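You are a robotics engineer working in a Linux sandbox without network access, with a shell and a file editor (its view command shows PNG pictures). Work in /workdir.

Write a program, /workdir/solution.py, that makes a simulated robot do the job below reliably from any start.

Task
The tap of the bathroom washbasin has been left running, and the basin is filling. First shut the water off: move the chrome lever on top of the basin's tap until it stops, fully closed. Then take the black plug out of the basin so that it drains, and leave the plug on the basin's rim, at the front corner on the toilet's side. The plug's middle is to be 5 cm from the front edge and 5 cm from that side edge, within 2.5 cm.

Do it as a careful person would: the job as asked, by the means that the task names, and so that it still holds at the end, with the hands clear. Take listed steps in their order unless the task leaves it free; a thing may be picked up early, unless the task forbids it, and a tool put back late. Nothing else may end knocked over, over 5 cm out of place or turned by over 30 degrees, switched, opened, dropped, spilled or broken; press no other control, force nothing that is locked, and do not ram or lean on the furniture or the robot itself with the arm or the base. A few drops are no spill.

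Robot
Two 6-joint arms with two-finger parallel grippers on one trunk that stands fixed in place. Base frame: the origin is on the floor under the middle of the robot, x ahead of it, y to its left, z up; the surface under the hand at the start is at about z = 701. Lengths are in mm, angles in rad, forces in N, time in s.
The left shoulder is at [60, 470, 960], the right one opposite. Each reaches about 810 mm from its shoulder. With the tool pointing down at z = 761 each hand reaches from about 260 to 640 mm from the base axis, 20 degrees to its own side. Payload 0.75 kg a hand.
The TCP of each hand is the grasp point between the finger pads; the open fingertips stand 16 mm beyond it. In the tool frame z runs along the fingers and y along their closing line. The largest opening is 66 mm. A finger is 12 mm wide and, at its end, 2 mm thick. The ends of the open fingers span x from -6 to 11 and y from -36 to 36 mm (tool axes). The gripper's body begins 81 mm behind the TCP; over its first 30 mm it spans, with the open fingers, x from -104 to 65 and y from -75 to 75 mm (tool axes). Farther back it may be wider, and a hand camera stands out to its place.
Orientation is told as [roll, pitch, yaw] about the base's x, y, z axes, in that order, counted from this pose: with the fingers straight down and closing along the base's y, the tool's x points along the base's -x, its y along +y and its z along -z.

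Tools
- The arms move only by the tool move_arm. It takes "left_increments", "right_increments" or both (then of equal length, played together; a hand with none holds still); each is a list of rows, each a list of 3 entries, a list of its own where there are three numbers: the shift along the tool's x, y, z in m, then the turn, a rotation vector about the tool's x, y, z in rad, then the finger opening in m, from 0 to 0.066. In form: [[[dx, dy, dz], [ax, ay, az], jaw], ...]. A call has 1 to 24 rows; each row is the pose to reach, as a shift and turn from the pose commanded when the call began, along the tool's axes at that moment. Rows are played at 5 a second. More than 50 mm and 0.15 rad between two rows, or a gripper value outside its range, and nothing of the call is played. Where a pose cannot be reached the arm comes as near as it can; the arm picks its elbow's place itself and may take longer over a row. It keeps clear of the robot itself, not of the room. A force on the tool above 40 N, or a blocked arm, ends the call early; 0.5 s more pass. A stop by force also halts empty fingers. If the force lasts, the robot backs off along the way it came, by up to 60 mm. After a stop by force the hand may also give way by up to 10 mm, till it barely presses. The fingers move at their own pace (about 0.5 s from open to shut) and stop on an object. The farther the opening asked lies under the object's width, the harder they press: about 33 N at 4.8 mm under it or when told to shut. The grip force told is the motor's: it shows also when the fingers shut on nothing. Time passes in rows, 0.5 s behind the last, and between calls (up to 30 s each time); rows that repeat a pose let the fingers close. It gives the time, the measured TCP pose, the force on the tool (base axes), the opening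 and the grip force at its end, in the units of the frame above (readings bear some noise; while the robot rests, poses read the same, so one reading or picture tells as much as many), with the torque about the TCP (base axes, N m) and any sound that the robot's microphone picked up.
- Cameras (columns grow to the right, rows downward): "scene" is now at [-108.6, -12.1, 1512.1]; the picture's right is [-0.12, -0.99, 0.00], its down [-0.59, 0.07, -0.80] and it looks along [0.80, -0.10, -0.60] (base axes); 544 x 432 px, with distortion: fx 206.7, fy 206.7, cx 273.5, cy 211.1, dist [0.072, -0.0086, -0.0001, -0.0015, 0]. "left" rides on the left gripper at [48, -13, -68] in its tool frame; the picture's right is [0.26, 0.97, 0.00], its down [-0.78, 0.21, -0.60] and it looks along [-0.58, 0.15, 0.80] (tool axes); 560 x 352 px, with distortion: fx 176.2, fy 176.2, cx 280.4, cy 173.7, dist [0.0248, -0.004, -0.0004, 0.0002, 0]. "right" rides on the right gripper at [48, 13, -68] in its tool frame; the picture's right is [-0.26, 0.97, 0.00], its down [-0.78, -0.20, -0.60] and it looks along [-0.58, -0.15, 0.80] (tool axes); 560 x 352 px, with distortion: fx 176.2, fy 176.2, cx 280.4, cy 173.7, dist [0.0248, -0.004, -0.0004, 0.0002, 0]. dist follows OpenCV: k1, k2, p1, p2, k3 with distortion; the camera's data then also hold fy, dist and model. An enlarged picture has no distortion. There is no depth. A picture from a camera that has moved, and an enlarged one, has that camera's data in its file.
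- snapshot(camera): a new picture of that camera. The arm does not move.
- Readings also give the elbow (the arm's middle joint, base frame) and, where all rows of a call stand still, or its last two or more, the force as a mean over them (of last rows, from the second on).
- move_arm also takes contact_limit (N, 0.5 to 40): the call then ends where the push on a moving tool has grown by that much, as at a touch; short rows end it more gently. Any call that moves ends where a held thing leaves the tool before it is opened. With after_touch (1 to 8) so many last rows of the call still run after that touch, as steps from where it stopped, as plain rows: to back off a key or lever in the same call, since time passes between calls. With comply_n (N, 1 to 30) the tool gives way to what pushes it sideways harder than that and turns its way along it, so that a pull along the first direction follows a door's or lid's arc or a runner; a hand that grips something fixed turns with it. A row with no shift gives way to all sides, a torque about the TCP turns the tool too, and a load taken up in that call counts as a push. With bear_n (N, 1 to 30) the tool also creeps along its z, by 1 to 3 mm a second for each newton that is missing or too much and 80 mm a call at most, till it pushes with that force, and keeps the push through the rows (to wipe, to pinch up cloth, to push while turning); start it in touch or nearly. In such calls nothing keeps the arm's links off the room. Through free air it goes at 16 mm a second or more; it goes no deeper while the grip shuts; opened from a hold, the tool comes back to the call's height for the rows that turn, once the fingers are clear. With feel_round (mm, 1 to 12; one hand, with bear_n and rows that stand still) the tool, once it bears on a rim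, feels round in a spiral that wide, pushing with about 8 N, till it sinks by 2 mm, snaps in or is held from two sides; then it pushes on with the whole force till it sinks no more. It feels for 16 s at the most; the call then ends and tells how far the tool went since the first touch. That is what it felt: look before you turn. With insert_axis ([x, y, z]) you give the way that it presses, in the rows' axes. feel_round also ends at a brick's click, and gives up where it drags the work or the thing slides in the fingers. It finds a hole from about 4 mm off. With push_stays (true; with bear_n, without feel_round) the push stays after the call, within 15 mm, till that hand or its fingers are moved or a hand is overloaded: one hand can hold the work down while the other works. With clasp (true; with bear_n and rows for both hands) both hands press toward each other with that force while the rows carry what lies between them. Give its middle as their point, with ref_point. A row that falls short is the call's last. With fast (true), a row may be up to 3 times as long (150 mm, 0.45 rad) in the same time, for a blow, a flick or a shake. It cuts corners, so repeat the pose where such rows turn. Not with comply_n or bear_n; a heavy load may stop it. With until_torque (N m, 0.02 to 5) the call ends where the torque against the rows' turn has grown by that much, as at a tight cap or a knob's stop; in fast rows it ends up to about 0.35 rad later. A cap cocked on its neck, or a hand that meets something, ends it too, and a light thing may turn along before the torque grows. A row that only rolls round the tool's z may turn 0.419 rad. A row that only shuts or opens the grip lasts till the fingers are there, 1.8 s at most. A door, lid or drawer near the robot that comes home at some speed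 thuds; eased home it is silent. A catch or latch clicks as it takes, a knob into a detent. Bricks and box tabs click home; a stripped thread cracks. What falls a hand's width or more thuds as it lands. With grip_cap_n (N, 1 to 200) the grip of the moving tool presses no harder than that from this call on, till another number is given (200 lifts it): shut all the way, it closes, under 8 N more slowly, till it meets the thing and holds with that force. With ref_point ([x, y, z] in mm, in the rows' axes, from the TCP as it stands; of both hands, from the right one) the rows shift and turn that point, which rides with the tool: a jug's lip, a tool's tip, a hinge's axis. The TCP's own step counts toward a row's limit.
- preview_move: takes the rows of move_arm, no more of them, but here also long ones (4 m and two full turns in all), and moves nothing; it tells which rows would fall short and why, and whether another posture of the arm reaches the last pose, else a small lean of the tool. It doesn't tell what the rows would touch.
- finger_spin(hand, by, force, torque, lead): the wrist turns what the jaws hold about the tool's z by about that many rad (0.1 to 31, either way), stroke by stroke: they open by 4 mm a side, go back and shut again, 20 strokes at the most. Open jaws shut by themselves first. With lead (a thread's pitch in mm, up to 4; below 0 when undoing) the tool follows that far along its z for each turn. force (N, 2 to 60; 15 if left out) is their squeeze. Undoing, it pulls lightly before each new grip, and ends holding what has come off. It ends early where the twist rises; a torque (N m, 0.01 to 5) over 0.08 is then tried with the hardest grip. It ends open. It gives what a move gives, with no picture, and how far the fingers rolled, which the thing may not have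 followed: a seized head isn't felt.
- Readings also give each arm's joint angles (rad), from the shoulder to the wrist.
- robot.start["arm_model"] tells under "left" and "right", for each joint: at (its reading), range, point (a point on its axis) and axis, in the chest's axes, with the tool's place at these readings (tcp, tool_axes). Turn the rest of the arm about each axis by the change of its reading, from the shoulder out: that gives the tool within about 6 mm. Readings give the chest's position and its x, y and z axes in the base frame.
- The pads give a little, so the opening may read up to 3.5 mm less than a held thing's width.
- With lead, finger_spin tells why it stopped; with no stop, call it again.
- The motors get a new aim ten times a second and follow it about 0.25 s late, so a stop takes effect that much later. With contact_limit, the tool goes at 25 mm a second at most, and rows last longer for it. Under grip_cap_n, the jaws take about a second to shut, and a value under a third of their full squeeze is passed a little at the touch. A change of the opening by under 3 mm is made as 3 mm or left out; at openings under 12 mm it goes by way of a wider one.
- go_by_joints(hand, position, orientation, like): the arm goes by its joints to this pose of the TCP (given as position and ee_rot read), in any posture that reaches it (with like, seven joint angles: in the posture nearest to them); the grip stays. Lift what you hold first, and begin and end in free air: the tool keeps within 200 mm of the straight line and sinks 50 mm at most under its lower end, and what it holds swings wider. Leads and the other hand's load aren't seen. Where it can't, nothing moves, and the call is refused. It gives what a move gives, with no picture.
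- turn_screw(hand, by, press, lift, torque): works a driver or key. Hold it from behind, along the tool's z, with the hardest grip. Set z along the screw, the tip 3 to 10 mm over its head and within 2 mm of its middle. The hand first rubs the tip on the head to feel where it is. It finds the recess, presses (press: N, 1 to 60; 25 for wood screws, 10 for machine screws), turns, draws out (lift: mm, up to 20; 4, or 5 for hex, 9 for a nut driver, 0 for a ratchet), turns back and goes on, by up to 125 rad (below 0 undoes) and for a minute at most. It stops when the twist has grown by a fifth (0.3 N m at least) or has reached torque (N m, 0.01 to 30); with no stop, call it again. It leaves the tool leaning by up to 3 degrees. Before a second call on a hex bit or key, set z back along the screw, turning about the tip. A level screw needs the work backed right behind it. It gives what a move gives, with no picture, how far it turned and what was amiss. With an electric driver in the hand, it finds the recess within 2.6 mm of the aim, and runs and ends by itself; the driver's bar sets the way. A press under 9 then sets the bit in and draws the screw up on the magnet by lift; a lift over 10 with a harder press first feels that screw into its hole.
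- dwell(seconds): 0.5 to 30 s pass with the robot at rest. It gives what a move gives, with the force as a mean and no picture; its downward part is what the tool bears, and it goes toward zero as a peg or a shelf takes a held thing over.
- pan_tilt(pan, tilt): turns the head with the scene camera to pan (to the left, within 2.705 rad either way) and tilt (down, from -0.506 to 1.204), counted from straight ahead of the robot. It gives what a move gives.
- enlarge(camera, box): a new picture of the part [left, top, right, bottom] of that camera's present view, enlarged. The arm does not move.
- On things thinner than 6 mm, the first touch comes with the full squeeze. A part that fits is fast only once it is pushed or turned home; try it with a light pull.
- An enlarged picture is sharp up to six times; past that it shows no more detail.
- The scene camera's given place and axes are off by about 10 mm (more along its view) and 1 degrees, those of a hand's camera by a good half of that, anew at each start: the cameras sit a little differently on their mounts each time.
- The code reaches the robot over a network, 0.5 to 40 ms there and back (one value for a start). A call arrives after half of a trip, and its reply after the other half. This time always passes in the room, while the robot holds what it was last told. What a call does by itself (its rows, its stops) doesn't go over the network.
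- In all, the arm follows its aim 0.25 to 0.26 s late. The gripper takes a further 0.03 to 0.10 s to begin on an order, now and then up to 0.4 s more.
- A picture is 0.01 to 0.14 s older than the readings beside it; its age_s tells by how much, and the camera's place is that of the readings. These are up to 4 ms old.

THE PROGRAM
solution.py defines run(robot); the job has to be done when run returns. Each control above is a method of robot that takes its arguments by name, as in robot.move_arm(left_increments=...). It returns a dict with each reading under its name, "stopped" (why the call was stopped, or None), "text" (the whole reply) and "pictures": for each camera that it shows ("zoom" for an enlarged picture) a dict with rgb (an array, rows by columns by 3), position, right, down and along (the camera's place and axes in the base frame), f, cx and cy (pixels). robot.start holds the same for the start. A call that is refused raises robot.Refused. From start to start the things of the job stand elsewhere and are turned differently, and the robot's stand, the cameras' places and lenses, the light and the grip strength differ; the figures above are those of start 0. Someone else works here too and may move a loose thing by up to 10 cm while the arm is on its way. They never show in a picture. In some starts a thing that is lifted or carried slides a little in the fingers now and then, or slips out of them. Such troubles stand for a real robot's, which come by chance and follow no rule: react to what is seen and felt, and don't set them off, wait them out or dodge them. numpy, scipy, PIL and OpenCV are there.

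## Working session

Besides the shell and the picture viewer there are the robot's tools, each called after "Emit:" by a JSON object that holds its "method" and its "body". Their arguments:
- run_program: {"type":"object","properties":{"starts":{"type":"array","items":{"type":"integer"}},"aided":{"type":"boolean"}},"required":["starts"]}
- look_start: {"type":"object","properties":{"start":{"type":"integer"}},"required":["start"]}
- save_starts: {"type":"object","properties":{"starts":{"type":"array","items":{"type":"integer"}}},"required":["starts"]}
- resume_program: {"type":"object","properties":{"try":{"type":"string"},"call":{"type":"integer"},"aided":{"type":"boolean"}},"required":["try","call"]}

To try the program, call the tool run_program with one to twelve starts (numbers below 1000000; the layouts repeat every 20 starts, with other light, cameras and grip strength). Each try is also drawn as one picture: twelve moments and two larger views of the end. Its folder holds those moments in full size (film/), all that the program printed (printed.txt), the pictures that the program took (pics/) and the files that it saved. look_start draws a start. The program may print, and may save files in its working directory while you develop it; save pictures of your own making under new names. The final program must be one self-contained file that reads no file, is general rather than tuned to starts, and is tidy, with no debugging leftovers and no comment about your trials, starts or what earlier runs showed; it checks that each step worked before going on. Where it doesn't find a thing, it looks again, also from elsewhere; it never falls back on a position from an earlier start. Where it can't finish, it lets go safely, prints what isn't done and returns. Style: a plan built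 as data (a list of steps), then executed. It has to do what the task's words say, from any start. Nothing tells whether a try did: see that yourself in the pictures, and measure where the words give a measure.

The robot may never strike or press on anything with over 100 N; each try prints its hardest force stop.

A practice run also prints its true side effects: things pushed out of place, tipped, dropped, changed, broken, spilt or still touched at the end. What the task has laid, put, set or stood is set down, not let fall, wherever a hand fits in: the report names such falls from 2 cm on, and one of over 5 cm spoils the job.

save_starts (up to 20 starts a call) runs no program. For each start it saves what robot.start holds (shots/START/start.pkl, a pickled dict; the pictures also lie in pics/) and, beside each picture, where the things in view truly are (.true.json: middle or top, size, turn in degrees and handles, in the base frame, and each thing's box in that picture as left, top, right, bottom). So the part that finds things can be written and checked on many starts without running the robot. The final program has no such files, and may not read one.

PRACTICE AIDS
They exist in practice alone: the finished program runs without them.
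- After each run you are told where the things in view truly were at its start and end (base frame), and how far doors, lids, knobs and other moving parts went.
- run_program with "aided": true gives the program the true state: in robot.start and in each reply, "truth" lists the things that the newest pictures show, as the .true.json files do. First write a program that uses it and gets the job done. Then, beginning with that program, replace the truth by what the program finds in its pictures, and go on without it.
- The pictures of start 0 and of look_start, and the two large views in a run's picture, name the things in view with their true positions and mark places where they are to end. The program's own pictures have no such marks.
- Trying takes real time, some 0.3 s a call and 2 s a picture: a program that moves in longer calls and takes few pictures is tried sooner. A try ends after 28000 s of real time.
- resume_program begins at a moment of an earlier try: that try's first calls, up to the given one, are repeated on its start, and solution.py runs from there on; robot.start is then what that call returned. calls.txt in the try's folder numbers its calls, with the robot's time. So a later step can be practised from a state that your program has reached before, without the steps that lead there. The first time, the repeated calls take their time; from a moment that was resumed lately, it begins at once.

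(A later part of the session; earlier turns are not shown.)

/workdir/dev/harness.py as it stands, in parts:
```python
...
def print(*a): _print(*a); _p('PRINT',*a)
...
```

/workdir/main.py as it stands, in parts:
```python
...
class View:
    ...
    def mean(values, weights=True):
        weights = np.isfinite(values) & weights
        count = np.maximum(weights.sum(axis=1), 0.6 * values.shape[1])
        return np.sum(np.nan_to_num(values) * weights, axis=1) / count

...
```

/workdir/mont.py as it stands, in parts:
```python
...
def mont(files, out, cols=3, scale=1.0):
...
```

Emit:
{"method": "run_program", "body": {"starts": [70304,70305,70306,70307,70308,70309,70310,70311,70312,70313,70314,70315]}}

```text
start 70304: the program ran to its end; ended at 59 s after 44 calls; force stops 1, the hardest at 40 N; side effects: none; picture: runs/017_start70304/film.png
truly, at the start (base frame, mm): bathroom basin lever middle [578.0, -180.0, 991.0], turned to 20.0 degrees (shut 0.0, open 22.0); plug middle [421.0, -180.0, 714.0], turned 0.0 degrees; vanity unit middle [447.0, -180.0, 420.0], turned -90.0 degrees; medicine cabinet right door middle [479.0, 463.0, 1524.0], turned to 0.0 degrees (shut 0.0, open 105.0)
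truly, at the end (base frame, mm): bathroom basin lever middle [573.0, -180.0, 986.0], turned to -0.0 degrees (shut 0.0, open 22.0); plug middle [275.0, 73.0, 853.0], turned -22.0 degrees; vanity unit middle [447.0, -180.0, 420.0], turned -90.0 degrees; medicine cabinet right door middle [479.0, 463.0, 1524.0], turned to 0.0 degrees (shut 0.0, open 105.0)
truly, parts that move: bathroom basin lever turns from 0 (shut) to 22 (open) degrees: 20 at the start, -0 to 20 on the way, -0 at the end; medicine cabinet right door turns from 0 (shut) to 105 (open) degrees: 0 at the start, 0 to 0 on the way, 0 at the end; left vanity unit door turns from 0 (shut) to 108 (open) degrees: 0 at the start, 0 to 0 on the way, 0 at the end; right vanity unit door turns from 0 (shut) to 108 (open) degrees: 0 at the start, 0 to 0 on the way, 0 at the end
Done: the water is off, the basin has drained and the plug is on the rim.

start 70305: the program ran to its end; ended at 67 s after 50 calls; force stops 0; side effects: none; picture: runs/017_start70305/film.png
truly, at the start (base frame, mm): bathroom basin lever middle [578.0, -180.0, 991.0], turned to 20.0 degrees (shut 0.0, open 22.0); plug middle [407.0, -184.0, 714.0], turned 90.0 degrees; vanity unit middle [447.0, -180.0, 420.0], turned -90.0 degrees; medicine cabinet right door middle [479.0, 463.0, 1524.0], turned to 0.0 degrees (shut 0.0, open 105.0)
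truly, at the end (base frame, mm): bathroom basin lever middle [573.0, -180.0, 986.0], turned to -0.0 degrees (shut 0.0, open 22.0); plug middle [275.0, 74.0, 853.0], turned 126.0 degrees; vanity unit middle [447.0, -180.0, 420.0], turned -90.0 degrees; medicine cabinet right door middle [479.0, 463.0, 1524.0], turned to 0.0 degrees (shut 0.0, open 105.0)
truly, parts that move: bathroom basin lever turns from 0 (shut) to 22 (open) degrees: 20 at the start, -0 to 20 on the way, -0 at the end; medicine cabinet right door turns from 0 (shut) to 105 (open) degrees: 0 at the start, 0 to 0 on the way, 0 at the end; right vanity unit door turns from 0 (shut) to 108 (open) degrees: 0 at the start, 0 to 0 on the way, 0 at the end; left vanity unit door turns from 0 (shut) to 108 (open) degrees: 0 at the start, 0 to 0 on the way, 0 at the end
Could not take the plug out: the plug is no longer where it was.
Done: the water is off, the basin has drained and the plug is on the rim.

start 70306: the program ran to its end; ended at 58 s after 42 calls; force stops 0; side effects: none; picture: runs/017_start70306/film.png
truly, at the start (base frame, mm): bathroom basin lever middle [578.0, -230.0, 991.0], turned to 20.0 degrees (shut 0.0, open 22.0); plug middle [421.0, -230.0, 714.0], turned 0.0 degrees; vanity unit middle [447.0, -230.0, 420.0], turned -90.0 degrees; bathroom light switch middle [144.0, -699.0, 1204.0], turned to 50.0 degrees (shut 0.0, open 50.0); medicine cabinet right door middle [479.0, 413.0, 1524.0], turned to 0.0 degrees (shut 0.0, open 105.0)
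truly, at the end (base frame, mm): bathroom basin lever middle [573.0, -230.0, 986.0], turned to -0.0 degrees (shut 0.0, open 22.0); plug middle [275.0, 26.0, 853.0], turned -11.0 degrees; vanity unit middle [447.0, -230.0, 420.0], turned -90.0 degrees; medicine cabinet right door middle [479.0, 413.0, 1524.0], turned to 0.0 degrees (shut 0.0, open 105.0)
truly, parts that move: bathroom basin lever turns from 0 (shut) to 22 (open) degrees: 20 at the start, -0 to 20 on the way, -0 at the end; bathroom light switch turns from 0 (shut) to 50 (open) degrees: 50 at the start, 50 to 50 on the way, 50 at the end; medicine cabinet right door turns from 0 (shut) to 105 (open) degrees: 0 at the start, 0 to 0 on the way, 0 at the end; left vanity unit door turns from 0 (shut) to 108 (open) degrees: 0 at the start, 0 to 0 on the way, 0 at the end; right vanity unit door turns from 0 (shut) to 108 (open) degrees: 0 at the start, 0 to 0 on the way, 0 at the end
Done: the water is off, the basin has drained and the plug is on the rim.

start 70307: the program ran to its end; ended at 58 s after 43 calls; force stops 0; side effects: none; picture: runs/017_start70307/film.png
truly, at the start (base frame, mm): bathroom basin lever middle [578.0, -180.0, 991.0], turned to 20.0 degrees (shut 0.0, open 22.0); plug middle [416.0, -176.0, 714.0], turned 175.0 degrees; vanity unit middle [447.0, -180.0, 420.0], turned -90.0 degrees; medicine cabinet right door middle [479.0, 463.0, 1524.0], turned to 0.0 degrees (shut 0.0, open 105.0)
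truly, at the end (base frame, mm): bathroom basin lever middle [573.0, -180.0, 986.0], turned to -0.0 degrees (shut 0.0, open 22.0); plug middle [275.0, 78.0, 853.0], turned 151.0 degrees; vanity unit middle [447.0, -180.0, 420.0], turned -90.0 degrees; medicine cabinet right door middle [479.0, 463.0, 1524.0], turned to 0.0 degrees (shut 0.0, open 105.0)
truly, parts that move: bathroom basin lever turns from 0 (shut) to 22 (open) degrees: 20 at the start, -0 to 20 on the way, -0 at the end; medicine cabinet right door turns from 0 (shut) to 105 (open) degrees: 0 at the start, 0 to 0 on the way, 0 at the end; left vanity unit door turns from 0 (shut) to 108 (open) degrees: 0 at the start, 0 to 0 on the way, 0 at the end; right vanity unit door turns from 0 (shut) to 108 (open) degrees: 0 at the start, 0 to 0 on the way, 0 at the end
Done: the water is off, the basin has drained and the plug is on the rim.

start 70308: the program ran to its end; ended at 67 s after 50 calls; force stops 0; side effects: none; picture: runs/017_start70308/film.png
truly, at the start (base frame, mm): bathroom basin lever middle [678.0, -230.0, 991.0], turned to 20.0 degrees (shut 0.0, open 22.0); plug middle [511.0, -218.0, 714.0], turned 88.0 degrees; vanity unit middle [547.0, -230.0, 420.0], turned -90.0 degrees
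truly, at the end (base frame, mm): bathroom basin lever middle [673.0, -230.0, 986.0], turned to -0.0 degrees (shut 0.0, open 22.0); plug middle [373.0, 25.0, 853.0], turned 73.0 degrees; vanity unit middle [547.0, -230.0, 420.0], turned -90.0 degrees
truly, parts that move: bathroom basin lever turns from 0 (shut) to 22 (open) degrees: 20 at the start, -0 to 20 on the way, -0 at the end; left vanity unit door turns from 0 (shut) to 108 (open) degrees: 0 at the start, 0 to 0 on the way, 0 at the end; right vanity unit door turns from 0 (shut) to 108 (open) degrees: 0 at the start, 0 to 0 on the way, 0 at the end
Could not take the plug out: the plug is no longer where it was.
Done: the water is off, the basin has drained and the plug is on the rim.

start 70309: the program ran to its end; ended at 61 s after 45 calls; force stops 0; side effects: none; picture: runs/017_start70309/film.png
truly, at the start (base frame, mm): bathroom basin lever middle [578.0, -180.0, 991.0], turned to 20.0 degrees (shut 0.0, open 22.0); plug middle [421.0, -180.0, 714.0], turned 0.0 degrees; vanity unit middle [447.0, -180.0, 420.0], turned -90.0 degrees
truly, at the end (base frame, mm): bathroom basin lever middle [573.0, -180.0, 986.0], turned to -0.0 degrees (shut 0.0, open 22.0); plug middle [278.0, 78.0, 853.0], turned -15.0 degrees; vanity unit middle [447.0, -180.0, 420.0], turned -90.0 degrees; medicine cabinet right door middle [479.0, 463.0, 1524.0], turned to 0.0 degrees (shut 0.0, open 105.0)
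truly, parts that move: bathroom basin lever turns from 0 (shut) to 22 (open) degrees: 20 at the start, -0 to 20 on the way, -0 at the end; medicine cabinet right door turns from 0 (shut) to 105 (open) degrees: 0 at the start, 0 to 0 on the way, 0 at the end; left vanity unit door turns from 0 (shut) to 108 (open) degrees: 0 at the start, 0 to 0 on the way, 0 at the end; right vanity unit door turns from 0 (shut) to 108 (open) degrees: 0 at the start, 0 to 0 on the way, 0 at the end
Done: the water is off, the basin has drained and the plug is on the rim.

start 70310: the program ran to its end; ended at 60 s after 43 calls; force stops 0; side effects: none; picture: runs/017_start70310/film.png
truly, at the start (base frame, mm): bathroom basin lever middle [678.0, -180.0, 991.0], turned to 20.0 degrees (shut 0.0, open 22.0); plug middle [521.0, -180.0, 714.0], turned 0.0 degrees; vanity unit middle [547.0, -180.0, 420.0], turned -90.0 degrees
truly, at the end (base frame, mm): bathroom basin lever middle [673.0, -180.0, 986.0], turned to -0.0 degrees (shut 0.0, open 22.0); plug middle [375.0, 75.0, 853.0], turned -16.0 degrees; vanity unit middle [547.0, -180.0, 420.0], turned -90.0 degrees
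truly, parts that move: bathroom basin lever turns from 0 (shut) to 22 (open) degrees: 20 at the start, -0 to 20 on the way, -0 at the end; left vanity unit door turns from 0 (shut) to 108 (open) degrees: 0 at the start, 0 to 0 on the way, 0 at the end; right vanity unit door turns from 0 (shut) to 108 (open) degrees: 0 at the start, 0 to 0 on the way, 0 at the end
Done: the water is off, the basin has drained and the plug is on the rim.

start 70311: the program ran to its end; ended at 72 s after 51 calls; force stops 0; side effects: none; picture: runs/017_start70311/film.png
truly, at the start (base frame, mm): bathroom basin lever middle [578.0, -180.0, 991.0], turned to 20.0 degrees (shut 0.0, open 22.0); plug middle [432.0, -162.0, 714.0], turned 173.0 degrees; vanity unit middle [447.0, -180.0, 420.0], turned -90.0 degrees; medicine cabinet right door middle [479.0, 463.0, 1524.0], turned to 0.0 degrees (shut 0.0, open 105.0)
truly, at the end (base frame, mm): bathroom basin lever middle [573.0, -180.0, 986.0], turned to -0.0 degrees (shut 0.0, open 22.0); plug middle [274.0, 71.0, 853.0], turned -105.0 degrees; vanity unit middle [447.0, -180.0, 420.0], turned -90.0 degrees; medicine cabinet right door middle [479.0, 463.0, 1524.0], turned to 0.0 degrees (shut 0.0, open 105.0)
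truly, parts that move: bathroom basin lever turns from 0 (shut) to 22 (open) degrees: 20 at the start, -0 to 20 on the way, -0 at the end; medicine cabinet right door turns from 0 (shut) to 105 (open) degrees: 0 at the start, 0 to 0 on the way, 0 at the end; left vanity unit door turns from 0 (shut) to 108 (open) degrees: 0 at the start, 0 to 0 on the way, 0 at the end; right vanity unit door turns from 0 (shut) to 108 (open) degrees: 0 at the start, 0 to 0 on the way, 0 at the end
Could not take the plug out: the plug is no longer where it was.
Done: the water is off, the basin has drained and the plug is on the rim.

start 70312: the program ran to its end; ended at 72 s after 53 calls; force stops 0; side effects: none; picture: runs/017_start70312/film.png
truly, at the start (base frame, mm): bathroom basin lever middle [578.0, -180.0, 991.0], turned to 20.0 degrees (shut 0.0, open 22.0); plug middle [406.0, -197.0, 714.0], turned 1.0 degrees; vanity unit middle [447.0, -180.0, 420.0], turned -90.0 degrees
truly, at the end (base frame, mm): bathroom basin lever middle [573.0, -180.0, 986.0], turned to 0.0 degrees (shut 0.0, open 22.0); plug middle [279.0, 69.0, 853.0], turned 3.0 degrees; vanity unit middle [447.0, -180.0, 420.0], turned -90.0 degrees; medicine cabinet right door middle [479.0, 463.0, 1524.0], turned to 0.0 degrees (shut 0.0, open 105.0)
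truly, parts that move: bathroom basin lever turns from 0 (shut) to 22 (open) degrees: 20 at the start, -0 to 20 on the way, 0 at the end; medicine cabinet right door turns from 0 (shut) to 105 (open) degrees: 0 at the start, 0 to 0 on the way, 0 at the end; right vanity unit door turns from 0 (shut) to 108 (open) degrees: 0 at the start, 0 to 0 on the way, 0 at the end; left vanity unit door turns from 0 (shut) to 108 (open) degrees: 0 at the start, 0 to 0 on the way, 0 at the end
Could not take the plug out: the plug is no longer where it was.
Done: the water is off, the basin has drained and the plug is on the rim.

start 70313: the program ran to its end; ended at 58 s after 45 calls; force stops 0; side effects: none; picture: runs/017_start70313/film.png
truly, at the start (base frame, mm): bathroom basin lever middle [578.0, -180.0, 991.0], turned to 20.0 degrees (shut 0.0, open 22.0); plug middle [409.0, -166.0, 714.0], turned 88.0 degrees; vanity unit middle [447.0, -180.0, 420.0], turned -90.0 degrees
truly, at the end (base frame, mm): bathroom basin lever middle [573.0, -180.0, 986.0], turned to 0.0 degrees (shut 0.0, open 22.0); plug middle [270.0, 74.0, 853.0], turned 103.0 degrees; vanity unit middle [447.0, -180.0, 420.0], turned -90.0 degrees; medicine cabinet right door middle [479.0, 463.0, 1524.0], turned to 0.0 degrees (shut 0.0, open 105.0)
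truly, parts that move: bathroom basin lever turns from 0 (shut) to 22 (open) degrees: 20 at the start, -0 to 20 on the way, 0 at the end; medicine cabinet right door turns from 0 (shut) to 105 (open) degrees: 0 at the start, 0 to 0 on the way, 0 at the end; left vanity unit door turns from 0 (shut) to 108 (open) degrees: 0 at the start, 0 to 0 on the way, 0 at the end; right vanity unit door turns from 0 (shut) to 108 (open) degrees: 0 at the start, 0 to 0 on the way, 0 at the end
Done: the water is off, the basin has drained and the plug is on the rim.

start 70314: the program ran to its end; ended at 57 s after 42 calls; force stops 0; side effects: none; picture: runs/017_start70314/film.png
truly, at the start (base frame, mm): bathroom basin lever middle [578.0, -180.0, 991.0], turned to 20.0 degrees (shut 0.0, open 22.0); plug middle [421.0, -180.0, 714.0], turned 0.0 degrees; vanity unit middle [447.0, -180.0, 420.0], turned -90.0 degrees; medicine cabinet right door middle [479.0, 463.0, 1524.0], turned to 0.0 degrees (shut 0.0, open 105.0)
truly, at the end (base frame, mm): bathroom basin lever middle [573.0, -180.0, 986.0], turned to -0.0 degrees (shut 0.0, open 22.0); plug middle [273.0, 76.0, 853.0], turned -15.0 degrees; vanity unit middle [447.0, -180.0, 420.0], turned -90.0 degrees; medicine cabinet right door middle [479.0, 463.0, 1524.0], turned to 0.0 degrees (shut 0.0, open 105.0)
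truly, parts that move: bathroom basin lever turns from 0 (shut) to 22 (open) degrees: 20 at the start, -0 to 20 on the way, -0 at the end; medicine cabinet right door turns from 0 (shut) to 105 (open) degrees: 0 at the start, 0 to 0 on the way, 0 at the end; left vanity unit door turns from 0 (shut) to 108 (open) degrees: 0 at the start, 0 to 0 on the way, 0 at the end; right vanity unit door turns from 0 (shut) to 108 (open) degrees: 0 at the start, 0 to 0 on the way, 0 at the end
Done: the water is off, the basin has drained and the plug is on the rim.

start 70315: the program ran to its end; ended at 70 s after 51 calls; force stops 0; side effects: none; picture: runs/017_start70315/film.png
truly, at the start (base frame, mm): bathroom basin lever middle [628.0, -230.0, 991.0], turned to 20.0 degrees (shut 0.0, open 22.0); plug middle [477.0, -238.0, 714.0], turned -90.0 degrees; vanity unit middle [497.0, -230.0, 420.0], turned -90.0 degrees; bathroom light switch middle [194.0, -699.0, 1204.0], turned to 50.0 degrees (shut 0.0, open 50.0)
truly, at the end (base frame, mm): bathroom basin lever middle [623.0, -230.0, 986.0], turned to -0.0 degrees (shut 0.0, open 22.0); plug middle [326.0, 25.0, 853.0], turned -72.0 degrees; vanity unit middle [497.0, -230.0, 420.0], turned -90.0 degrees; medicine cabinet right door middle [529.0, 413.0, 1524.0], turned to 0.0 degrees (shut 0.0, open 105.0)
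truly, parts that move: bathroom basin lever turns from 0 (shut) to 22 (open) degrees: 20 at the start, -0 to 20 on the way, -0 at the end; bathroom light switch turns from 0 (shut) to 50 (open) degrees: 50 at the start, 50 to 50 on the way, 50 at the end; medicine cabinet right door turns from 0 (shut) to 105 (open) degrees: 0 at the start, 0 to 0 on the way, 0 at the end; right vanity unit door turns from 0 (shut) to 108 (open) degrees: 0 at the start, 0 to 0 on the way, 0 at the end; left vanity unit door turns from 0 (shut) to 108 (open) degrees: 0 at the start, 0 to 0 on the way, 0 at the end
Could not take the plug out: the plug is no longer where it was.
Done: the water is off, the basin has drained and the plug is on the rim.
```

```bash
cd /workdir && ls runs/016_start118/pics runs/016_start5121/pics | tr '\n' ' '; cat mont.py; grep -n -i "stop" runs/017_start70304/calls.txt | cut -c1-250; head -c 600 runs/017_start70304/calls.txt; python3 - <<'E'
import cv2,glob,sys
from mont import mont
f=sorted(glob.glob('runs/016_start118/pics/*.png'))
f=[x for x in f if 'scene' in x or 'zoom' in x]
print(f)
mont([cv2.imread(x) for x in f[-8:]],'pics/a.png',4,0.75)
E
```

```text
runs/016_start118/pics: 000_left.json 000_left.png 000_right.json 000_right.png 000_scene.json 000_scene.png 003_scene.json 003_scene.png 004_zoom.json 004_zoom.png 007_scene.json 007_scene.png 008_zoom.json 008_zoom.png 011_scene.json 011_scene.png 012_zoom.json 012_zoom.png 015_scene.json 015_scene.png 016_zoom.json 016_zoom.png  runs/016_start5121/pics: 000_left.json 000_left.png 000_right.json 000_right.png 000_scene.json 000_scene.png 002_scene.json 002_scene.png 003_zoom.json 003_zoom.png 005_right.json 005_right.png 007_right.json 007_right.png 017_zoom.json 017_zoom.png 018_zoom.json 018_zoom.png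 020_right.json 020_right.png 023_right.json 023_right.png 037_right.json 037_right.png 048_zoom.json 048_zoom.png 050_zoom.json 050_zoom.png 053_zoom.json 053_zoom.png 055_zoom.json 055_zoom.png 058_zoom.json 058_zoom.png 060_zoom.json 060_zoom.png 063_zoom.json 063_zoom.png 065_zoom.json 065_zoom.png 068_zoom.json 068_zoom.png 070_zoom.json 070_zoom.png 073_zoom.json 073_zoom.png 075_zoom.json 075_zoom.png 078_zoom.json 078_zoom.png 080_zoom.json 080_zoom.png 083_zoom.json 083_zoom.png 085_zoom.json 085_zoom.png import sys, numpy as np, cv2
def mont(files, out, cols=3, scale=1.0):
    ims=[cv2.imread(f) if isinstance(f,str) else f for f in files]
    h=max(i.shape[0] for i in ims); w=max(i.shape[1] for i in ims)
    rows=(len(ims)+cols-1)//cols
    M=np.zeros((rows*h,cols*w,3),np.uint8)
    for k,i in enumerate(ims):
        M[k//cols*h:k//cols*h+i.shape[0],k%cols*w:k%cols*w+i.shape[1]]=i
        if isinstance(files[k],str):
            p=files[k].split('/'); cv2.putText(M,(p[-3] if len(p)>2 else '')+' '+p[-1],(k%cols*w+3,k//cols*h+14),0,0.45,(0,0,255),1)
    if scale!=1: M=cv2.resize(M,None,fx=scale,fy=scale,interpolation=cv2.INTER_AREA)
    cv2.imwrite(out,M)
if __name__=='__main__':
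    mont(sys.argv[4:],sys.argv[1],int(sys.argv[2]),float(sys.argv[3]))
1 1.2 s pan_tilt
2 1.2 s snapshot
3 1.4 s enlarge
4 2.9 s move_arm
5 2.9 s snapshot
6 4.8 s move_arm
7 4.8 s snapshot
8 6.7 s move_arm
9 7.6 s move_arm
10 10.6 s move_arm
11 12.5 s move_arm
12 14.6 s move_arm
13 18.4 s move_arm
14 18.4 s enlarge
15 18.4 s enlarge
16 21.4 s move_arm
17 21.4 s snapshot
18 24.1 s move_arm
19 24.1 s snapshot
20 25.1 s move_arm
21 26.0 s move_arm
22 27.3 s move_arm
23 28.5 s move_arm
24 29.6 s move_arm
25 31.1 s move_arm
26 32.6 s move_arm
27 33.9 s move_arm
28 35.5 s move_arm
29 40.9 s move_arm
30 40.9 s snapshot
31 41.9 s move_arm
32 42.9 s move_arm
33 43.8 s mov['runs/016_start118/pics/000_scene.png', 'runs/016_start118/pics/003_scene.png', 'runs/016_start118/pics/004_zoom.png', 'runs/016_start118/pics/007_scene.png', 'runs/016_start118/pics/008_zoom.png', 'runs/016_start118/pics/011_scene.png', 'runs/016_start118/pics/012_zoom.png', 'runs/016_start118/pics/015_scene.png', 'runs/016_start118/pics/016_zoom.png']
```

View /workdir/pics/a.png

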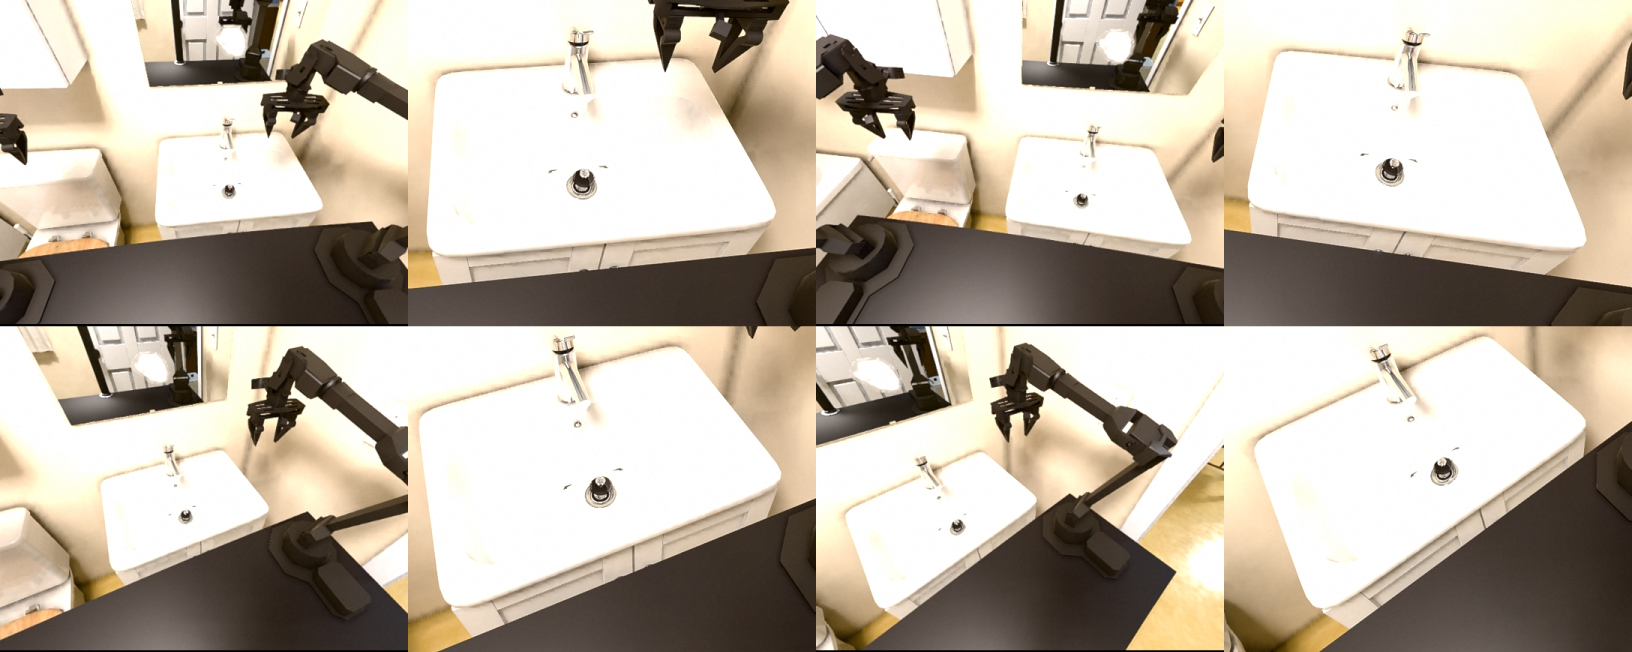

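```bash
cd /workdir && python3 mont.py pics/a.png 3 0.9 runs/016_start118/pics/000_{scene,right,left}.png runs/016_start5121/pics/{003_zoom,018_zoom,085_zoom}.png; cat runs/016_start118/pics/003_scene.json | head -c 900; python3 - <<'E'
import cv2,glob,numpy as np
for d in sorted(glob.glob('runs/01[567]_*')):
    fs=sorted(glob.glob(d+'/pics/*.png')); o=[]
    for k in ('scene','zoom','right'):
        g=[cv2.imread(f) for f in fs if k in f][:3 if k=='right' else 2]
        o.append(k+' '+' '.join('%3d/%3d/%2d'%(i.mean(),np.percentile(i.mean(2),85),100*np.mean(i.min(2)>250)) for i in g))
    print(d[9:],*o,sep=' | ')
E
```

```text
{"position": [-116.3, -8.9, 1497.0], "right": [-0.0981, -0.9952, 0.0], "down": [-0.7144, 0.0704, -0.6962], "along": [0.6928, -0.0683, -0.7179], "f": 277.8, "cx": 273.5, "cy": 211.1, "fy": 277.9, "dist": [0.072, -0.0086, -0.0001, -0.0015, 0], "model": "radial", "age_s": 0.107}start100 | scene 131/201/ 0 119/192/ 0 | zoom 142/202/ 0 180/197/ 0 | right 100/179/ 0 117/199/ 0 117/196/ 0
start101 | scene 104/179/ 0 110/183/ 0 | zoom 132/195/ 0 169/188/ 0 | right 113/181/ 0 117/187/ 0 111/179/ 0
start102 | scene 113/189/ 0 117/191/ 0 | zoom 147/201/ 0 179/197/ 0 | right 120/203/ 0 122/201/ 0 124/196/ 0
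start103 | scene 104/170/ 0 109/178/ 0 | zoom 130/188/ 0 167/186/ 0 | right  97/177/ 0 121/204/ 0 112/180/ 0
start104 | scene 125/219/ 1 132/221/ 2 | zoom 157/225/ 0 203/221/ 0 | right 112/195/ 0 119/198/ 0 121/193/ 0
start105 | scene 112/188/ 0 111/185/ 0 | zoom 138/199/ 0 174/192/ 0 | right 101/176/ 0 100/178/ 0  98/168/ 0
start106 | scene 108/185/ 0 118/193/ 0 | zoom 135/192/ 0 172/188/ 0 | right 130/222/ 0 119/209/ 0 136/212/ 0
start107 | scene 126/199/ 0 124/199/ 0 | zoom 146/204/ 0 185/201/ 0 | right 115/193/ 0 104/184/ 0 109/182/ 0
start108 | scene 116/190/ 0 121/196/ 0 | zoom 145/205/ 0 184/202/ 0 | right 104/187/ 0 119/200/ 0 133/211/ 0
start109 | scene 127/210/ 0 130/212/ 0 | zoom 149/217/ 0 195/215/ 0 | right 107/198/ 0 123/216/ 0 120/200/ 0
start110 | scene 125/200/ 0 125/200/ 0 | zoom 152/207/ 0 187/204/ 0 | right 112/195/ 0 118/194/ 0 129/203/ 0
start111 | scene 110/201/ 0 126/213/ 0 | zoom 158/225/ 0 200/221/ 0 | right 111/192/ 0 117/206/ 0 119/189/ 0
start112 | scene 122/212/ 0 135/219/ 2 | zoom 161/233/ 0 204/225/ 0 | right 153/249/12 133/240/ 5 146/243/ 6
start113 | scene 131/202/ 0 123/198/ 0 | zoom 142/209/ 0 188/206/ 0 | right 128/216/ 0 117/198/ 0 127/207/ 0
start114 | scene 135/210/ 0 127/205/ 0 | zoom 150/217/ 0 192/210/ 0 | right  77/140/ 0  91/162/ 0  89/150/ 0
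start115 | scene 131/212/ 1 134/213/ 1 | zoom 159/218/ 0 195/213/ 0 | right 110/191/ 0 118/204/ 0 126/204/ 0
start116 | scene 142/217/ 0 132/212/ 0 | zoom 152/221/ 0 198/217/ 0 | right 110/196/ 0 121/201/ 0 110/183/ 0
start117 | scene 140/215/ 0 133/214/ 0 | zoom 163/220/ 0 198/215/ 0 | right 119/206/ 0 124/209/ 0 109/177/ 0
start118 | scene 150/250/11 165/254/19 | zoom 191/255/40 196/255/38 | right 110/194/ 0
start119 | scene 116/196/ 0 118/198/ 0 | zoom 137/199/ 0 180/197/ 0 | right 126/221/ 0 132/216/ 0 124/202/ 0
start5120 | scene 116/197/ 0 126/208/ 0 | zoom 156/216/ 0 193/210/ 0 | right 111/192/ 0 127/210/ 0 119/191/ 0
start5121 | scene 129/225/ 1 142/230/ 4 | zoom 168/243/ 0 216/238/ 0 | right 118/198/ 0 100/177/ 0 116/191/ 0
start5122 | scene 119/193/ 0 119/198/ 0 | zoom 143/201/ 0 179/198/ 0 | right 121/208/ 0 119/200/ 0 121/195/ 0
start5123 | scene 107/185/ 0 110/186/ 0 | zoom 146/197/ 0 173/192/ 0 | right 111/191/ 0 105/179/ 0 124/199/ 0
start70304 | scene 123/195/ 0 120/193/ 0 | zoom 137/200/ 0 177/195/ 0 | right 118/196/ 0 127/208/ 0 114/184/ 0
start70305 | scene 141/218/ 0 132/215/ 0 | zoom 154/221/ 0 200/219/ 0 | right 124/221/ 0 136/239/ 3 146/235/ 0
start70306 | scene 125/200/ 0 119/199/ 0 | zoom 143/205/ 0 181/198/ 0 | right 104/183/ 0 118/204/ 0 110/180/ 0
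start70307 | scene 138/214/ 0 133/215/ 0 | zoom 155/218/ 0 198/215/ 0 | right 119/201/ 0 114/199/ 0 127/207/ 0
start70308 | scene 140/226/ 0 137/221/ 0 | zoom 169/227/ 0 208/228/ 0 | right 108/190/ 0 136/224/ 0 137/221/ 0
start70309 | scene 121/204/ 0 125/204/ 0 | zoom 144/214/ 0 190/210/ 0 | right  91/164/ 0 104/179/ 0 103/167/ 0
start70310 | scene  90/168/ 0 104/176/ 0 | zoom 128/180/ 0 161/177/ 0 | right 104/186/ 0 109/177/ 0 117/185/ 0
start70311 | scene 110/180/ 0 113/185/ 0 | zoom 135/200/ 0 177/197/ 0 | right 116/202/ 0 118/204/ 0 125/200/ 0
start70312 | scene  92/167/ 0 107/178/ 0 | zoom 132/190/ 0 164/182/ 0 | right  96/154/ 0 102/180/ 0 111/179/ 0
start70313 | scene 131/204/ 0 126/202/ 0 | zoom 146/215/ 0 194/213/ 0 | right 111/188/ 0 132/220/ 0 137/227/ 0
start70314 | scene 132/205/ 0 125/202/ 0 | zoom 146/209/ 0 188/206/ 0 | right 119/199/ 0 124/207/ 0 117/191/ 0
start70315 | scene 117/197/ 0 116/193/ 0 | zoom 141/195/ 0 173/190/ 0 | right 109/193/ 0 113/193/ 0 124/203/ 0
```

View /workdir/pics/a.png

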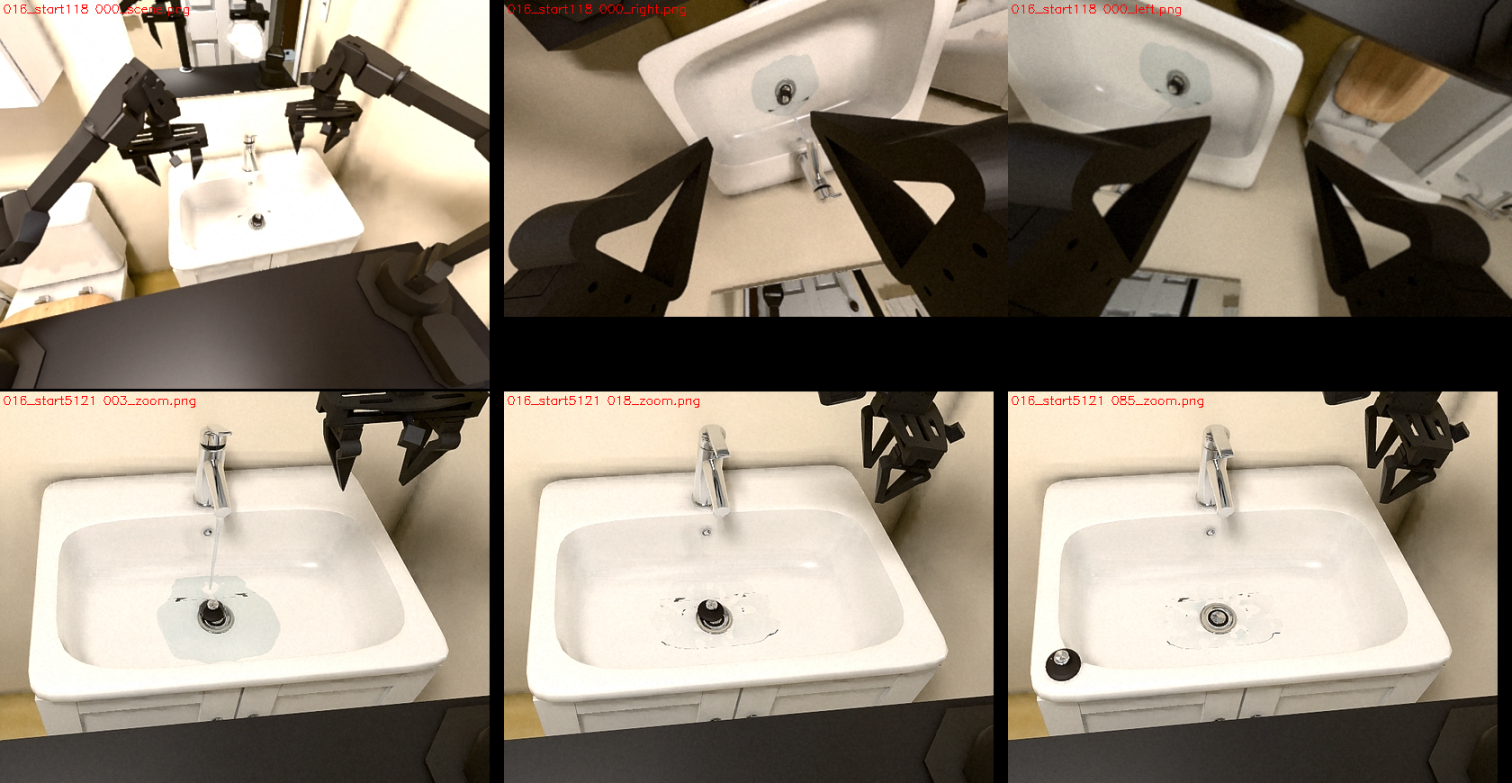

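Emit:
{"method": "save_starts", "body": {"starts": [200,201,202,203,204,205,206,207,208,209,210,211,212,213,214,215,216,217,218,219]}}

```text
shots/200: start.pkl, pics/000_scene.true.json, pics/000_right.true.json, pics/000_left.true.json
shots/201: start.pkl, pics/000_scene.true.json, pics/000_right.true.json, pics/000_left.true.json
shots/202: start.pkl, pics/000_scene.true.json, pics/000_right.true.json, pics/000_left.true.json
shots/203: start.pkl, pics/000_scene.true.json, pics/000_right.true.json, pics/000_left.true.json
shots/204: start.pkl, pics/000_scene.true.json, pics/000_right.true.json, pics/000_left.true.json
shots/205: start.pkl, pics/000_scene.true.json, pics/000_right.true.json, pics/000_left.true.json
shots/206: start.pkl, pics/000_scene.true.json, pics/000_right.true.json, pics/000_left.true.json
shots/207: start.pkl, pics/000_scene.true.json, pics/000_right.true.json, pics/000_left.true.json
shots/208: start.pkl, pics/000_scene.true.json, pics/000_right.true.json, pics/000_left.true.json
shots/209: start.pkl, pics/000_scene.true.json, pics/000_right.true.json, pics/000_left.true.json
shots/210: start.pkl, pics/000_scene.true.json, pics/000_right.true.json, pics/000_left.true.json
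shots/211: start.pkl, pics/000_scene.true.json, pics/000_right.true.json, pics/000_left.true.json
shots/212: start.pkl, pics/000_scene.true.json, pics/000_right.true.json, pics/000_left.true.json
shots/213: start.pkl, pics/000_scene.true.json, pics/000_right.true.json, pics/000_left.true.json
shots/214: start.pkl, pics/000_scene.true.json, pics/000_right.true.json, pics/000_left.true.json
shots/215: start.pkl, pics/000_scene.true.json, pics/000_right.true.json, pics/000_left.true.json
shots/216: start.pkl, pics/000_scene.true.json, pics/000_right.true.json, pics/000_left.true.json
shots/217: start.pkl, pics/000_scene.true.json, pics/000_right.true.json, pics/000_left.true.json
shots/218: start.pkl, pics/000_scene.true.json, pics/000_right.true.json, pics/000_left.true.json
shots/219: start.pkl, pics/000_scene.true.json, pics/000_right.true.json, pics/000_left.true.json
```

Emit:
{"method": "save_starts", "body": {"starts": [220,221,222,223,224,225,226,227,228,229,230,231,232,233,234,235,236,237,238,239]}}

```text
shots/220: start.pkl, pics/000_scene.true.json, pics/000_right.true.json, pics/000_left.true.json
shots/221: start.pkl, pics/000_scene.true.json, pics/000_right.true.json, pics/000_left.true.json
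shots/222: start.pkl, pics/000_scene.true.json, pics/000_right.true.json, pics/000_left.true.json
shots/223: start.pkl, pics/000_scene.true.json, pics/000_right.true.json, pics/000_left.true.json
shots/224: start.pkl, pics/000_scene.true.json, pics/000_right.true.json, pics/000_left.true.json
shots/225: start.pkl, pics/000_scene.true.json, pics/000_right.true.json, pics/000_left.true.json
shots/226: start.pkl, pics/000_scene.true.json, pics/000_right.true.json, pics/000_left.true.json
shots/227: start.pkl, pics/000_scene.true.json, pics/000_right.true.json, pics/000_left.true.json
shots/228: start.pkl, pics/000_scene.true.json, pics/000_right.true.json, pics/000_left.true.json
shots/229: start.pkl, pics/000_scene.true.json, pics/000_right.true.json, pics/000_left.true.json
shots/230: start.pkl, pics/000_scene.true.json, pics/000_right.true.json, pics/000_left.true.json
shots/231: start.pkl, pics/000_scene.true.json, pics/000_right.true.json, pics/000_left.true.json
shots/232: start.pkl, pics/000_scene.true.json, pics/000_right.true.json, pics/000_left.true.json
shots/233: start.pkl, pics/000_scene.true.json, pics/000_right.true.json, pics/000_left.true.json
shots/234: start.pkl, pics/000_scene.true.json, pics/000_right.true.json, pics/000_left.true.json
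shots/235: start.pkl, pics/000_scene.true.json, pics/000_right.true.json, pics/000_left.true.json
shots/236: start.pkl, pics/000_scene.true.json, pics/000_right.true.json, pics/000_left.true.json
shots/237: start.pkl, pics/000_scene.true.json, pics/000_right.true.json, pics/000_left.true.json
shots/238: start.pkl, pics/000_scene.true.json, pics/000_right.true.json, pics/000_left.true.json
shots/239: start.pkl, pics/000_scene.true.json, pics/000_right.true.json, pics/000_left.true.json
```

Emit:
{"method": "save_starts", "body": {"starts": [240,241,242,243,244,245,246,247,248,249,250,251,252,253,254,255,256,257,258,259]}}

```text
shots/240: start.pkl, pics/000_scene.true.json, pics/000_right.true.json, pics/000_left.true.json
shots/241: start.pkl, pics/000_scene.true.json, pics/000_right.true.json, pics/000_left.true.json
shots/242: start.pkl, pics/000_scene.true.json, pics/000_right.true.json, pics/000_left.true.json
shots/243: start.pkl, pics/000_scene.true.json, pics/000_right.true.json, pics/000_left.true.json
shots/244: start.pkl, pics/000_scene.true.json, pics/000_right.true.json, pics/000_left.true.json
shots/245: start.pkl, pics/000_scene.true.json, pics/000_right.true.json, pics/000_left.true.json
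shots/246: start.pkl, pics/000_scene.true.json, pics/000_right.true.json, pics/000_left.true.json
shots/247: start.pkl, pics/000_scene.true.json, pics/000_right.true.json, pics/000_left.true.json
shots/248: start.pkl, pics/000_scene.true.json, pics/000_right.true.json, pics/000_left.true.json
shots/249: start.pkl, pics/000_scene.true.json, pics/000_right.true.json, pics/000_left.true.json
shots/250: start.pkl, pics/000_scene.true.json, pics/000_right.true.json, pics/000_left.true.json
shots/251: start.pkl, pics/000_scene.true.json, pics/000_right.true.json, pics/000_left.true.json
shots/252: start.pkl, pics/000_scene.true.json, pics/000_right.true.json, pics/000_left.true.json
shots/253: start.pkl, pics/000_scene.true.json, pics/000_right.true.json, pics/000_left.true.json
shots/254: start.pkl, pics/000_scene.true.json, pics/000_right.true.json, pics/000_left.true.json
shots/255: start.pkl, pics/000_scene.true.json, pics/000_right.true.json, pics/000_left.true.json
shots/256: start.pkl, pics/000_scene.true.json, pics/000_right.true.json, pics/000_left.true.json
shots/257: start.pkl, pics/000_scene.true.json, pics/000_right.true.json, pics/000_left.true.json
shots/258: start.pkl, pics/000_scene.true.json, pics/000_right.true.json, pics/000_left.true.json
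shots/259: start.pkl, pics/000_scene.true.json, pics/000_right.true.json, pics/000_left.true.json
```

Emit:
{"method": "save_starts", "body": {"starts": [260,261,262,263,264,265,266,267,268,269,270,271,272,273,274,275,276,277,278,279]}}

```text
shots/260: start.pkl, pics/000_scene.true.json, pics/000_right.true.json, pics/000_left.true.json
shots/261: start.pkl, pics/000_scene.true.json, pics/000_right.true.json, pics/000_left.true.json
shots/262: start.pkl, pics/000_scene.true.json, pics/000_right.true.json, pics/000_left.true.json
shots/263: start.pkl, pics/000_scene.true.json, pics/000_right.true.json, pics/000_left.true.json
shots/264: start.pkl, pics/000_scene.true.json, pics/000_right.true.json, pics/000_left.true.json
shots/265: start.pkl, pics/000_scene.true.json, pics/000_right.true.json, pics/000_left.true.json
shots/266: start.pkl, pics/000_scene.true.json, pics/000_right.true.json, pics/000_left.true.json
shots/267: start.pkl, pics/000_scene.true.json, pics/000_right.true.json, pics/000_left.true.json
shots/268: start.pkl, pics/000_scene.true.json, pics/000_right.true.json, pics/000_left.true.json
shots/269: start.pkl, pics/000_scene.true.json, pics/000_right.true.json, pics/000_left.true.json
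shots/270: start.pkl, pics/000_scene.true.json, pics/000_right.true.json, pics/000_left.true.json
shots/271: start.pkl, pics/000_scene.true.json, pics/000_right.true.json, pics/000_left.true.json
shots/272: start.pkl, pics/000_scene.true.json, pics/000_right.true.json, pics/000_left.true.json
shots/273: start.pkl, pics/000_scene.true.json, pics/000_right.true.json, pics/000_left.true.json
shots/274: start.pkl, pics/000_scene.true.json, pics/000_right.true.json, pics/000_left.true.json
shots/275: start.pkl, pics/000_scene.true.json, pics/000_right.true.json, pics/000_left.true.json
shots/276: start.pkl, pics/000_scene.true.json, pics/000_right.true.json, pics/000_left.true.json
shots/277: start.pkl, pics/000_scene.true.json, pics/000_right.true.json, pics/000_left.true.json
shots/278: start.pkl, pics/000_scene.true.json, pics/000_right.true.json, pics/000_left.true.json
shots/279: start.pkl, pics/000_scene.true.json, pics/000_right.true.json, pics/000_left.true.json
```

Emit:
{"method": "save_starts", "body": {"starts": [280,281,282,283,284,285,286,287,288,289,290,291,292,293,294,295,296,297,298,299]}}

```text
shots/280: start.pkl, pics/000_scene.true.json, pics/000_right.true.json, pics/000_left.true.json
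shots/281: start.pkl, pics/000_scene.true.json, pics/000_right.true.json, pics/000_left.true.json
shots/282: start.pkl, pics/000_scene.true.json, pics/000_right.true.json, pics/000_left.true.json
shots/283: start.pkl, pics/000_scene.true.json, pics/000_right.true.json, pics/000_left.true.json
shots/284: start.pkl, pics/000_scene.true.json, pics/000_right.true.json, pics/000_left.true.json
shots/285: start.pkl, pics/000_scene.true.json, pics/000_right.true.json, pics/000_left.true.json
shots/286: start.pkl, pics/000_scene.true.json, pics/000_right.true.json, pics/000_left.true.json
shots/287: start.pkl, pics/000_scene.true.json, pics/000_right.true.json, pics/000_left.true.json
shots/288: start.pkl, pics/000_scene.true.json, pics/000_right.true.json, pics/000_left.true.json
shots/289: start.pkl, pics/000_scene.true.json, pics/000_right.true.json, pics/000_left.true.json
shots/290: start.pkl, pics/000_scene.true.json, pics/000_right.true.json, pics/000_left.true.json
shots/291: start.pkl, pics/000_scene.true.json, pics/000_right.true.json, pics/000_left.true.json
shots/292: start.pkl, pics/000_scene.true.json, pics/000_right.true.json, pics/000_left.true.json
shots/293: start.pkl, pics/000_scene.true.json, pics/000_right.true.json, pics/000_left.true.json
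shots/294: start.pkl, pics/000_scene.true.json, pics/000_right.true.json, pics/000_left.true.json
shots/295: start.pkl, pics/000_scene.true.json, pics/000_right.true.json, pics/000_left.true.json
shots/296: start.pkl, pics/000_scene.true.json, pics/000_right.true.json, pics/000_left.true.json
shots/297: start.pkl, pics/000_scene.true.json, pics/000_right.true.json, pics/000_left.true.json
shots/298: start.pkl, pics/000_scene.true.json, pics/000_right.true.json, pics/000_left.true.json
shots/299: start.pkl, pics/000_scene.true.json, pics/000_right.true.json, pics/000_left.true.json
```

Emit:
{"method": "save_starts", "body": {"starts": [300,301,302,303,304,305,306,307,308,309,310,311,312,313,314,315,316,317,318,319]}}

```text
shots/300: start.pkl, pics/000_scene.true.json, pics/000_right.true.json, pics/000_left.true.json
shots/301: start.pkl, pics/000_scene.true.json, pics/000_right.true.json, pics/000_left.true.json
shots/302: start.pkl, pics/000_scene.true.json, pics/000_right.true.json, pics/000_left.true.json
shots/303: start.pkl, pics/000_scene.true.json, pics/000_right.true.json, pics/000_left.true.json
shots/304: start.pkl, pics/000_scene.true.json, pics/000_right.true.json, pics/000_left.true.json
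shots/305: start.pkl, pics/000_scene.true.json, pics/000_right.true.json, pics/000_left.true.json
shots/306: start.pkl, pics/000_scene.true.json, pics/000_right.true.json, pics/000_left.true.json
shots/307: start.pkl, pics/000_scene.true.json, pics/000_right.true.json, pics/000_left.true.json
shots/308: start.pkl, pics/000_scene.true.json, pics/000_right.true.json, pics/000_left.true.json
shots/309: start.pkl, pics/000_scene.true.json, pics/000_right.true.json, pics/000_left.true.json
shots/310: start.pkl, pics/000_scene.true.json, pics/000_right.true.json, pics/000_left.true.json
shots/311: start.pkl, pics/000_scene.true.json, pics/000_right.true.json, pics/000_left.true.json
shots/312: start.pkl, pics/000_scene.true.json, pics/000_right.true.json, pics/000_left.true.json
shots/313: start.pkl, pics/000_scene.true.json, pics/000_right.true.json, pics/000_left.true.json
shots/314: start.pkl, pics/000_scene.true.json, pics/000_right.true.json, pics/000_left.true.json
shots/315: start.pkl, pics/000_scene.true.json, pics/000_right.true.json, pics/000_left.true.json
shots/316: start.pkl, pics/000_scene.true.json, pics/000_right.true.json, pics/000_left.true.json
shots/317: start.pkl, pics/000_scene.true.json, pics/000_right.true.json, pics/000_left.true.json
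shots/318: start.pkl, pics/000_scene.true.json, pics/000_right.true.json, pics/000_left.true.json
shots/319: start.pkl, pics/000_scene.true.json, pics/000_right.true.json, pics/000_left.true.json
```

Emit:
{"method": "save_starts", "body": {"starts": [320,321,322,323,324,325,326,327,328,329,330,331,332,333,334,335,336,337,338,339]}}

```text
shots/320: start.pkl, pics/000_scene.true.json, pics/000_right.true.json, pics/000_left.true.json
shots/321: start.pkl, pics/000_scene.true.json, pics/000_right.true.json, pics/000_left.true.json
shots/322: start.pkl, pics/000_scene.true.json, pics/000_right.true.json, pics/000_left.true.json
shots/323: start.pkl, pics/000_scene.true.json, pics/000_right.true.json, pics/000_left.true.json
shots/324: start.pkl, pics/000_scene.true.json, pics/000_right.true.json, pics/000_left.true.json
shots/325: start.pkl, pics/000_scene.true.json, pics/000_right.true.json, pics/000_left.true.json
shots/326: start.pkl, pics/000_scene.true.json, pics/000_right.true.json, pics/000_left.true.json
shots/327: start.pkl, pics/000_scene.true.json, pics/000_right.true.json, pics/000_left.true.json
shots/328: start.pkl, pics/000_scene.true.json, pics/000_right.true.json, pics/000_left.true.json
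shots/329: start.pkl, pics/000_scene.true.json, pics/000_right.true.json, pics/000_left.true.json
shots/330: start.pkl, pics/000_scene.true.json, pics/000_right.true.json, pics/000_left.true.json
shots/331: start.pkl, pics/000_scene.true.json, pics/000_right.true.json, pics/000_left.true.json
shots/332: start.pkl, pics/000_scene.true.json, pics/000_right.true.json, pics/000_left.true.json
shots/333: start.pkl, pics/000_scene.true.json, pics/000_right.true.json, pics/000_left.true.json
shots/334: start.pkl, pics/000_scene.true.json, pics/000_right.true.json, pics/000_left.true.json
shots/335: start.pkl, pics/000_scene.true.json, pics/000_right.true.json, pics/000_left.true.json
shots/336: start.pkl, pics/000_scene.true.json, pics/000_right.true.json, pics/000_left.true.json
shots/337: start.pkl, pics/000_scene.true.json, pics/000_right.true.json, pics/000_left.true.json
shots/338: start.pkl, pics/000_scene.true.json, pics/000_right.true.json, pics/000_left.true.json
shots/339: start.pkl, pics/000_scene.true.json, pics/000_right.true.json, pics/000_left.true.json
```

Emit:
{"method": "save_starts", "body": {"starts": [340,341,342,343,344,345,346,347,348,349,350,351,352,353,354,355,356,357,358,359]}}

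```text
shots/340: start.pkl, pics/000_scene.true.json, pics/000_right.true.json, pics/000_left.true.json
shots/341: start.pkl, pics/000_scene.true.json, pics/000_right.true.json, pics/000_left.true.json
shots/342: start.pkl, pics/000_scene.true.json, pics/000_right.true.json, pics/000_left.true.json
shots/343: start.pkl, pics/000_scene.true.json, pics/000_right.true.json, pics/000_left.true.json
shots/344: start.pkl, pics/000_scene.true.json, pics/000_right.true.json, pics/000_left.true.json
shots/345: start.pkl, pics/000_scene.true.json, pics/000_right.true.json, pics/000_left.true.json
shots/346: start.pkl, pics/000_scene.true.json, pics/000_right.true.json, pics/000_left.true.json
shots/347: start.pkl, pics/000_scene.true.json, pics/000_right.true.json, pics/000_left.true.json
shots/348: start.pkl, pics/000_scene.true.json, pics/000_right.true.json, pics/000_left.true.json
shots/349: start.pkl, pics/000_scene.true.json, pics/000_right.true.json, pics/000_left.true.json
shots/350: start.pkl, pics/000_scene.true.json, pics/000_right.true.json, pics/000_left.true.json
shots/351: start.pkl, pics/000_scene.true.json, pics/000_right.true.json, pics/000_left.true.json
shots/352: start.pkl, pics/000_scene.true.json, pics/000_right.true.json, pics/000_left.true.json
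shots/353: start.pkl, pics/000_scene.true.json, pics/000_right.true.json, pics/000_left.true.json
shots/354: start.pkl, pics/000_scene.true.json, pics/000_right.true.json, pics/000_left.true.json
shots/355: start.pkl, pics/000_scene.true.json, pics/000_right.true.json, pics/000_left.true.json
shots/356: start.pkl, pics/000_scene.true.json, pics/000_right.true.json, pics/000_left.true.json
shots/357: start.pkl, pics/000_scene.true.json, pics/000_right.true.json, pics/000_left.true.json
shots/358: start.pkl, pics/000_scene.true.json, pics/000_right.true.json, pics/000_left.true.json
shots/359: start.pkl, pics/000_scene.true.json, pics/000_right.true.json, pics/000_left.true.json
```

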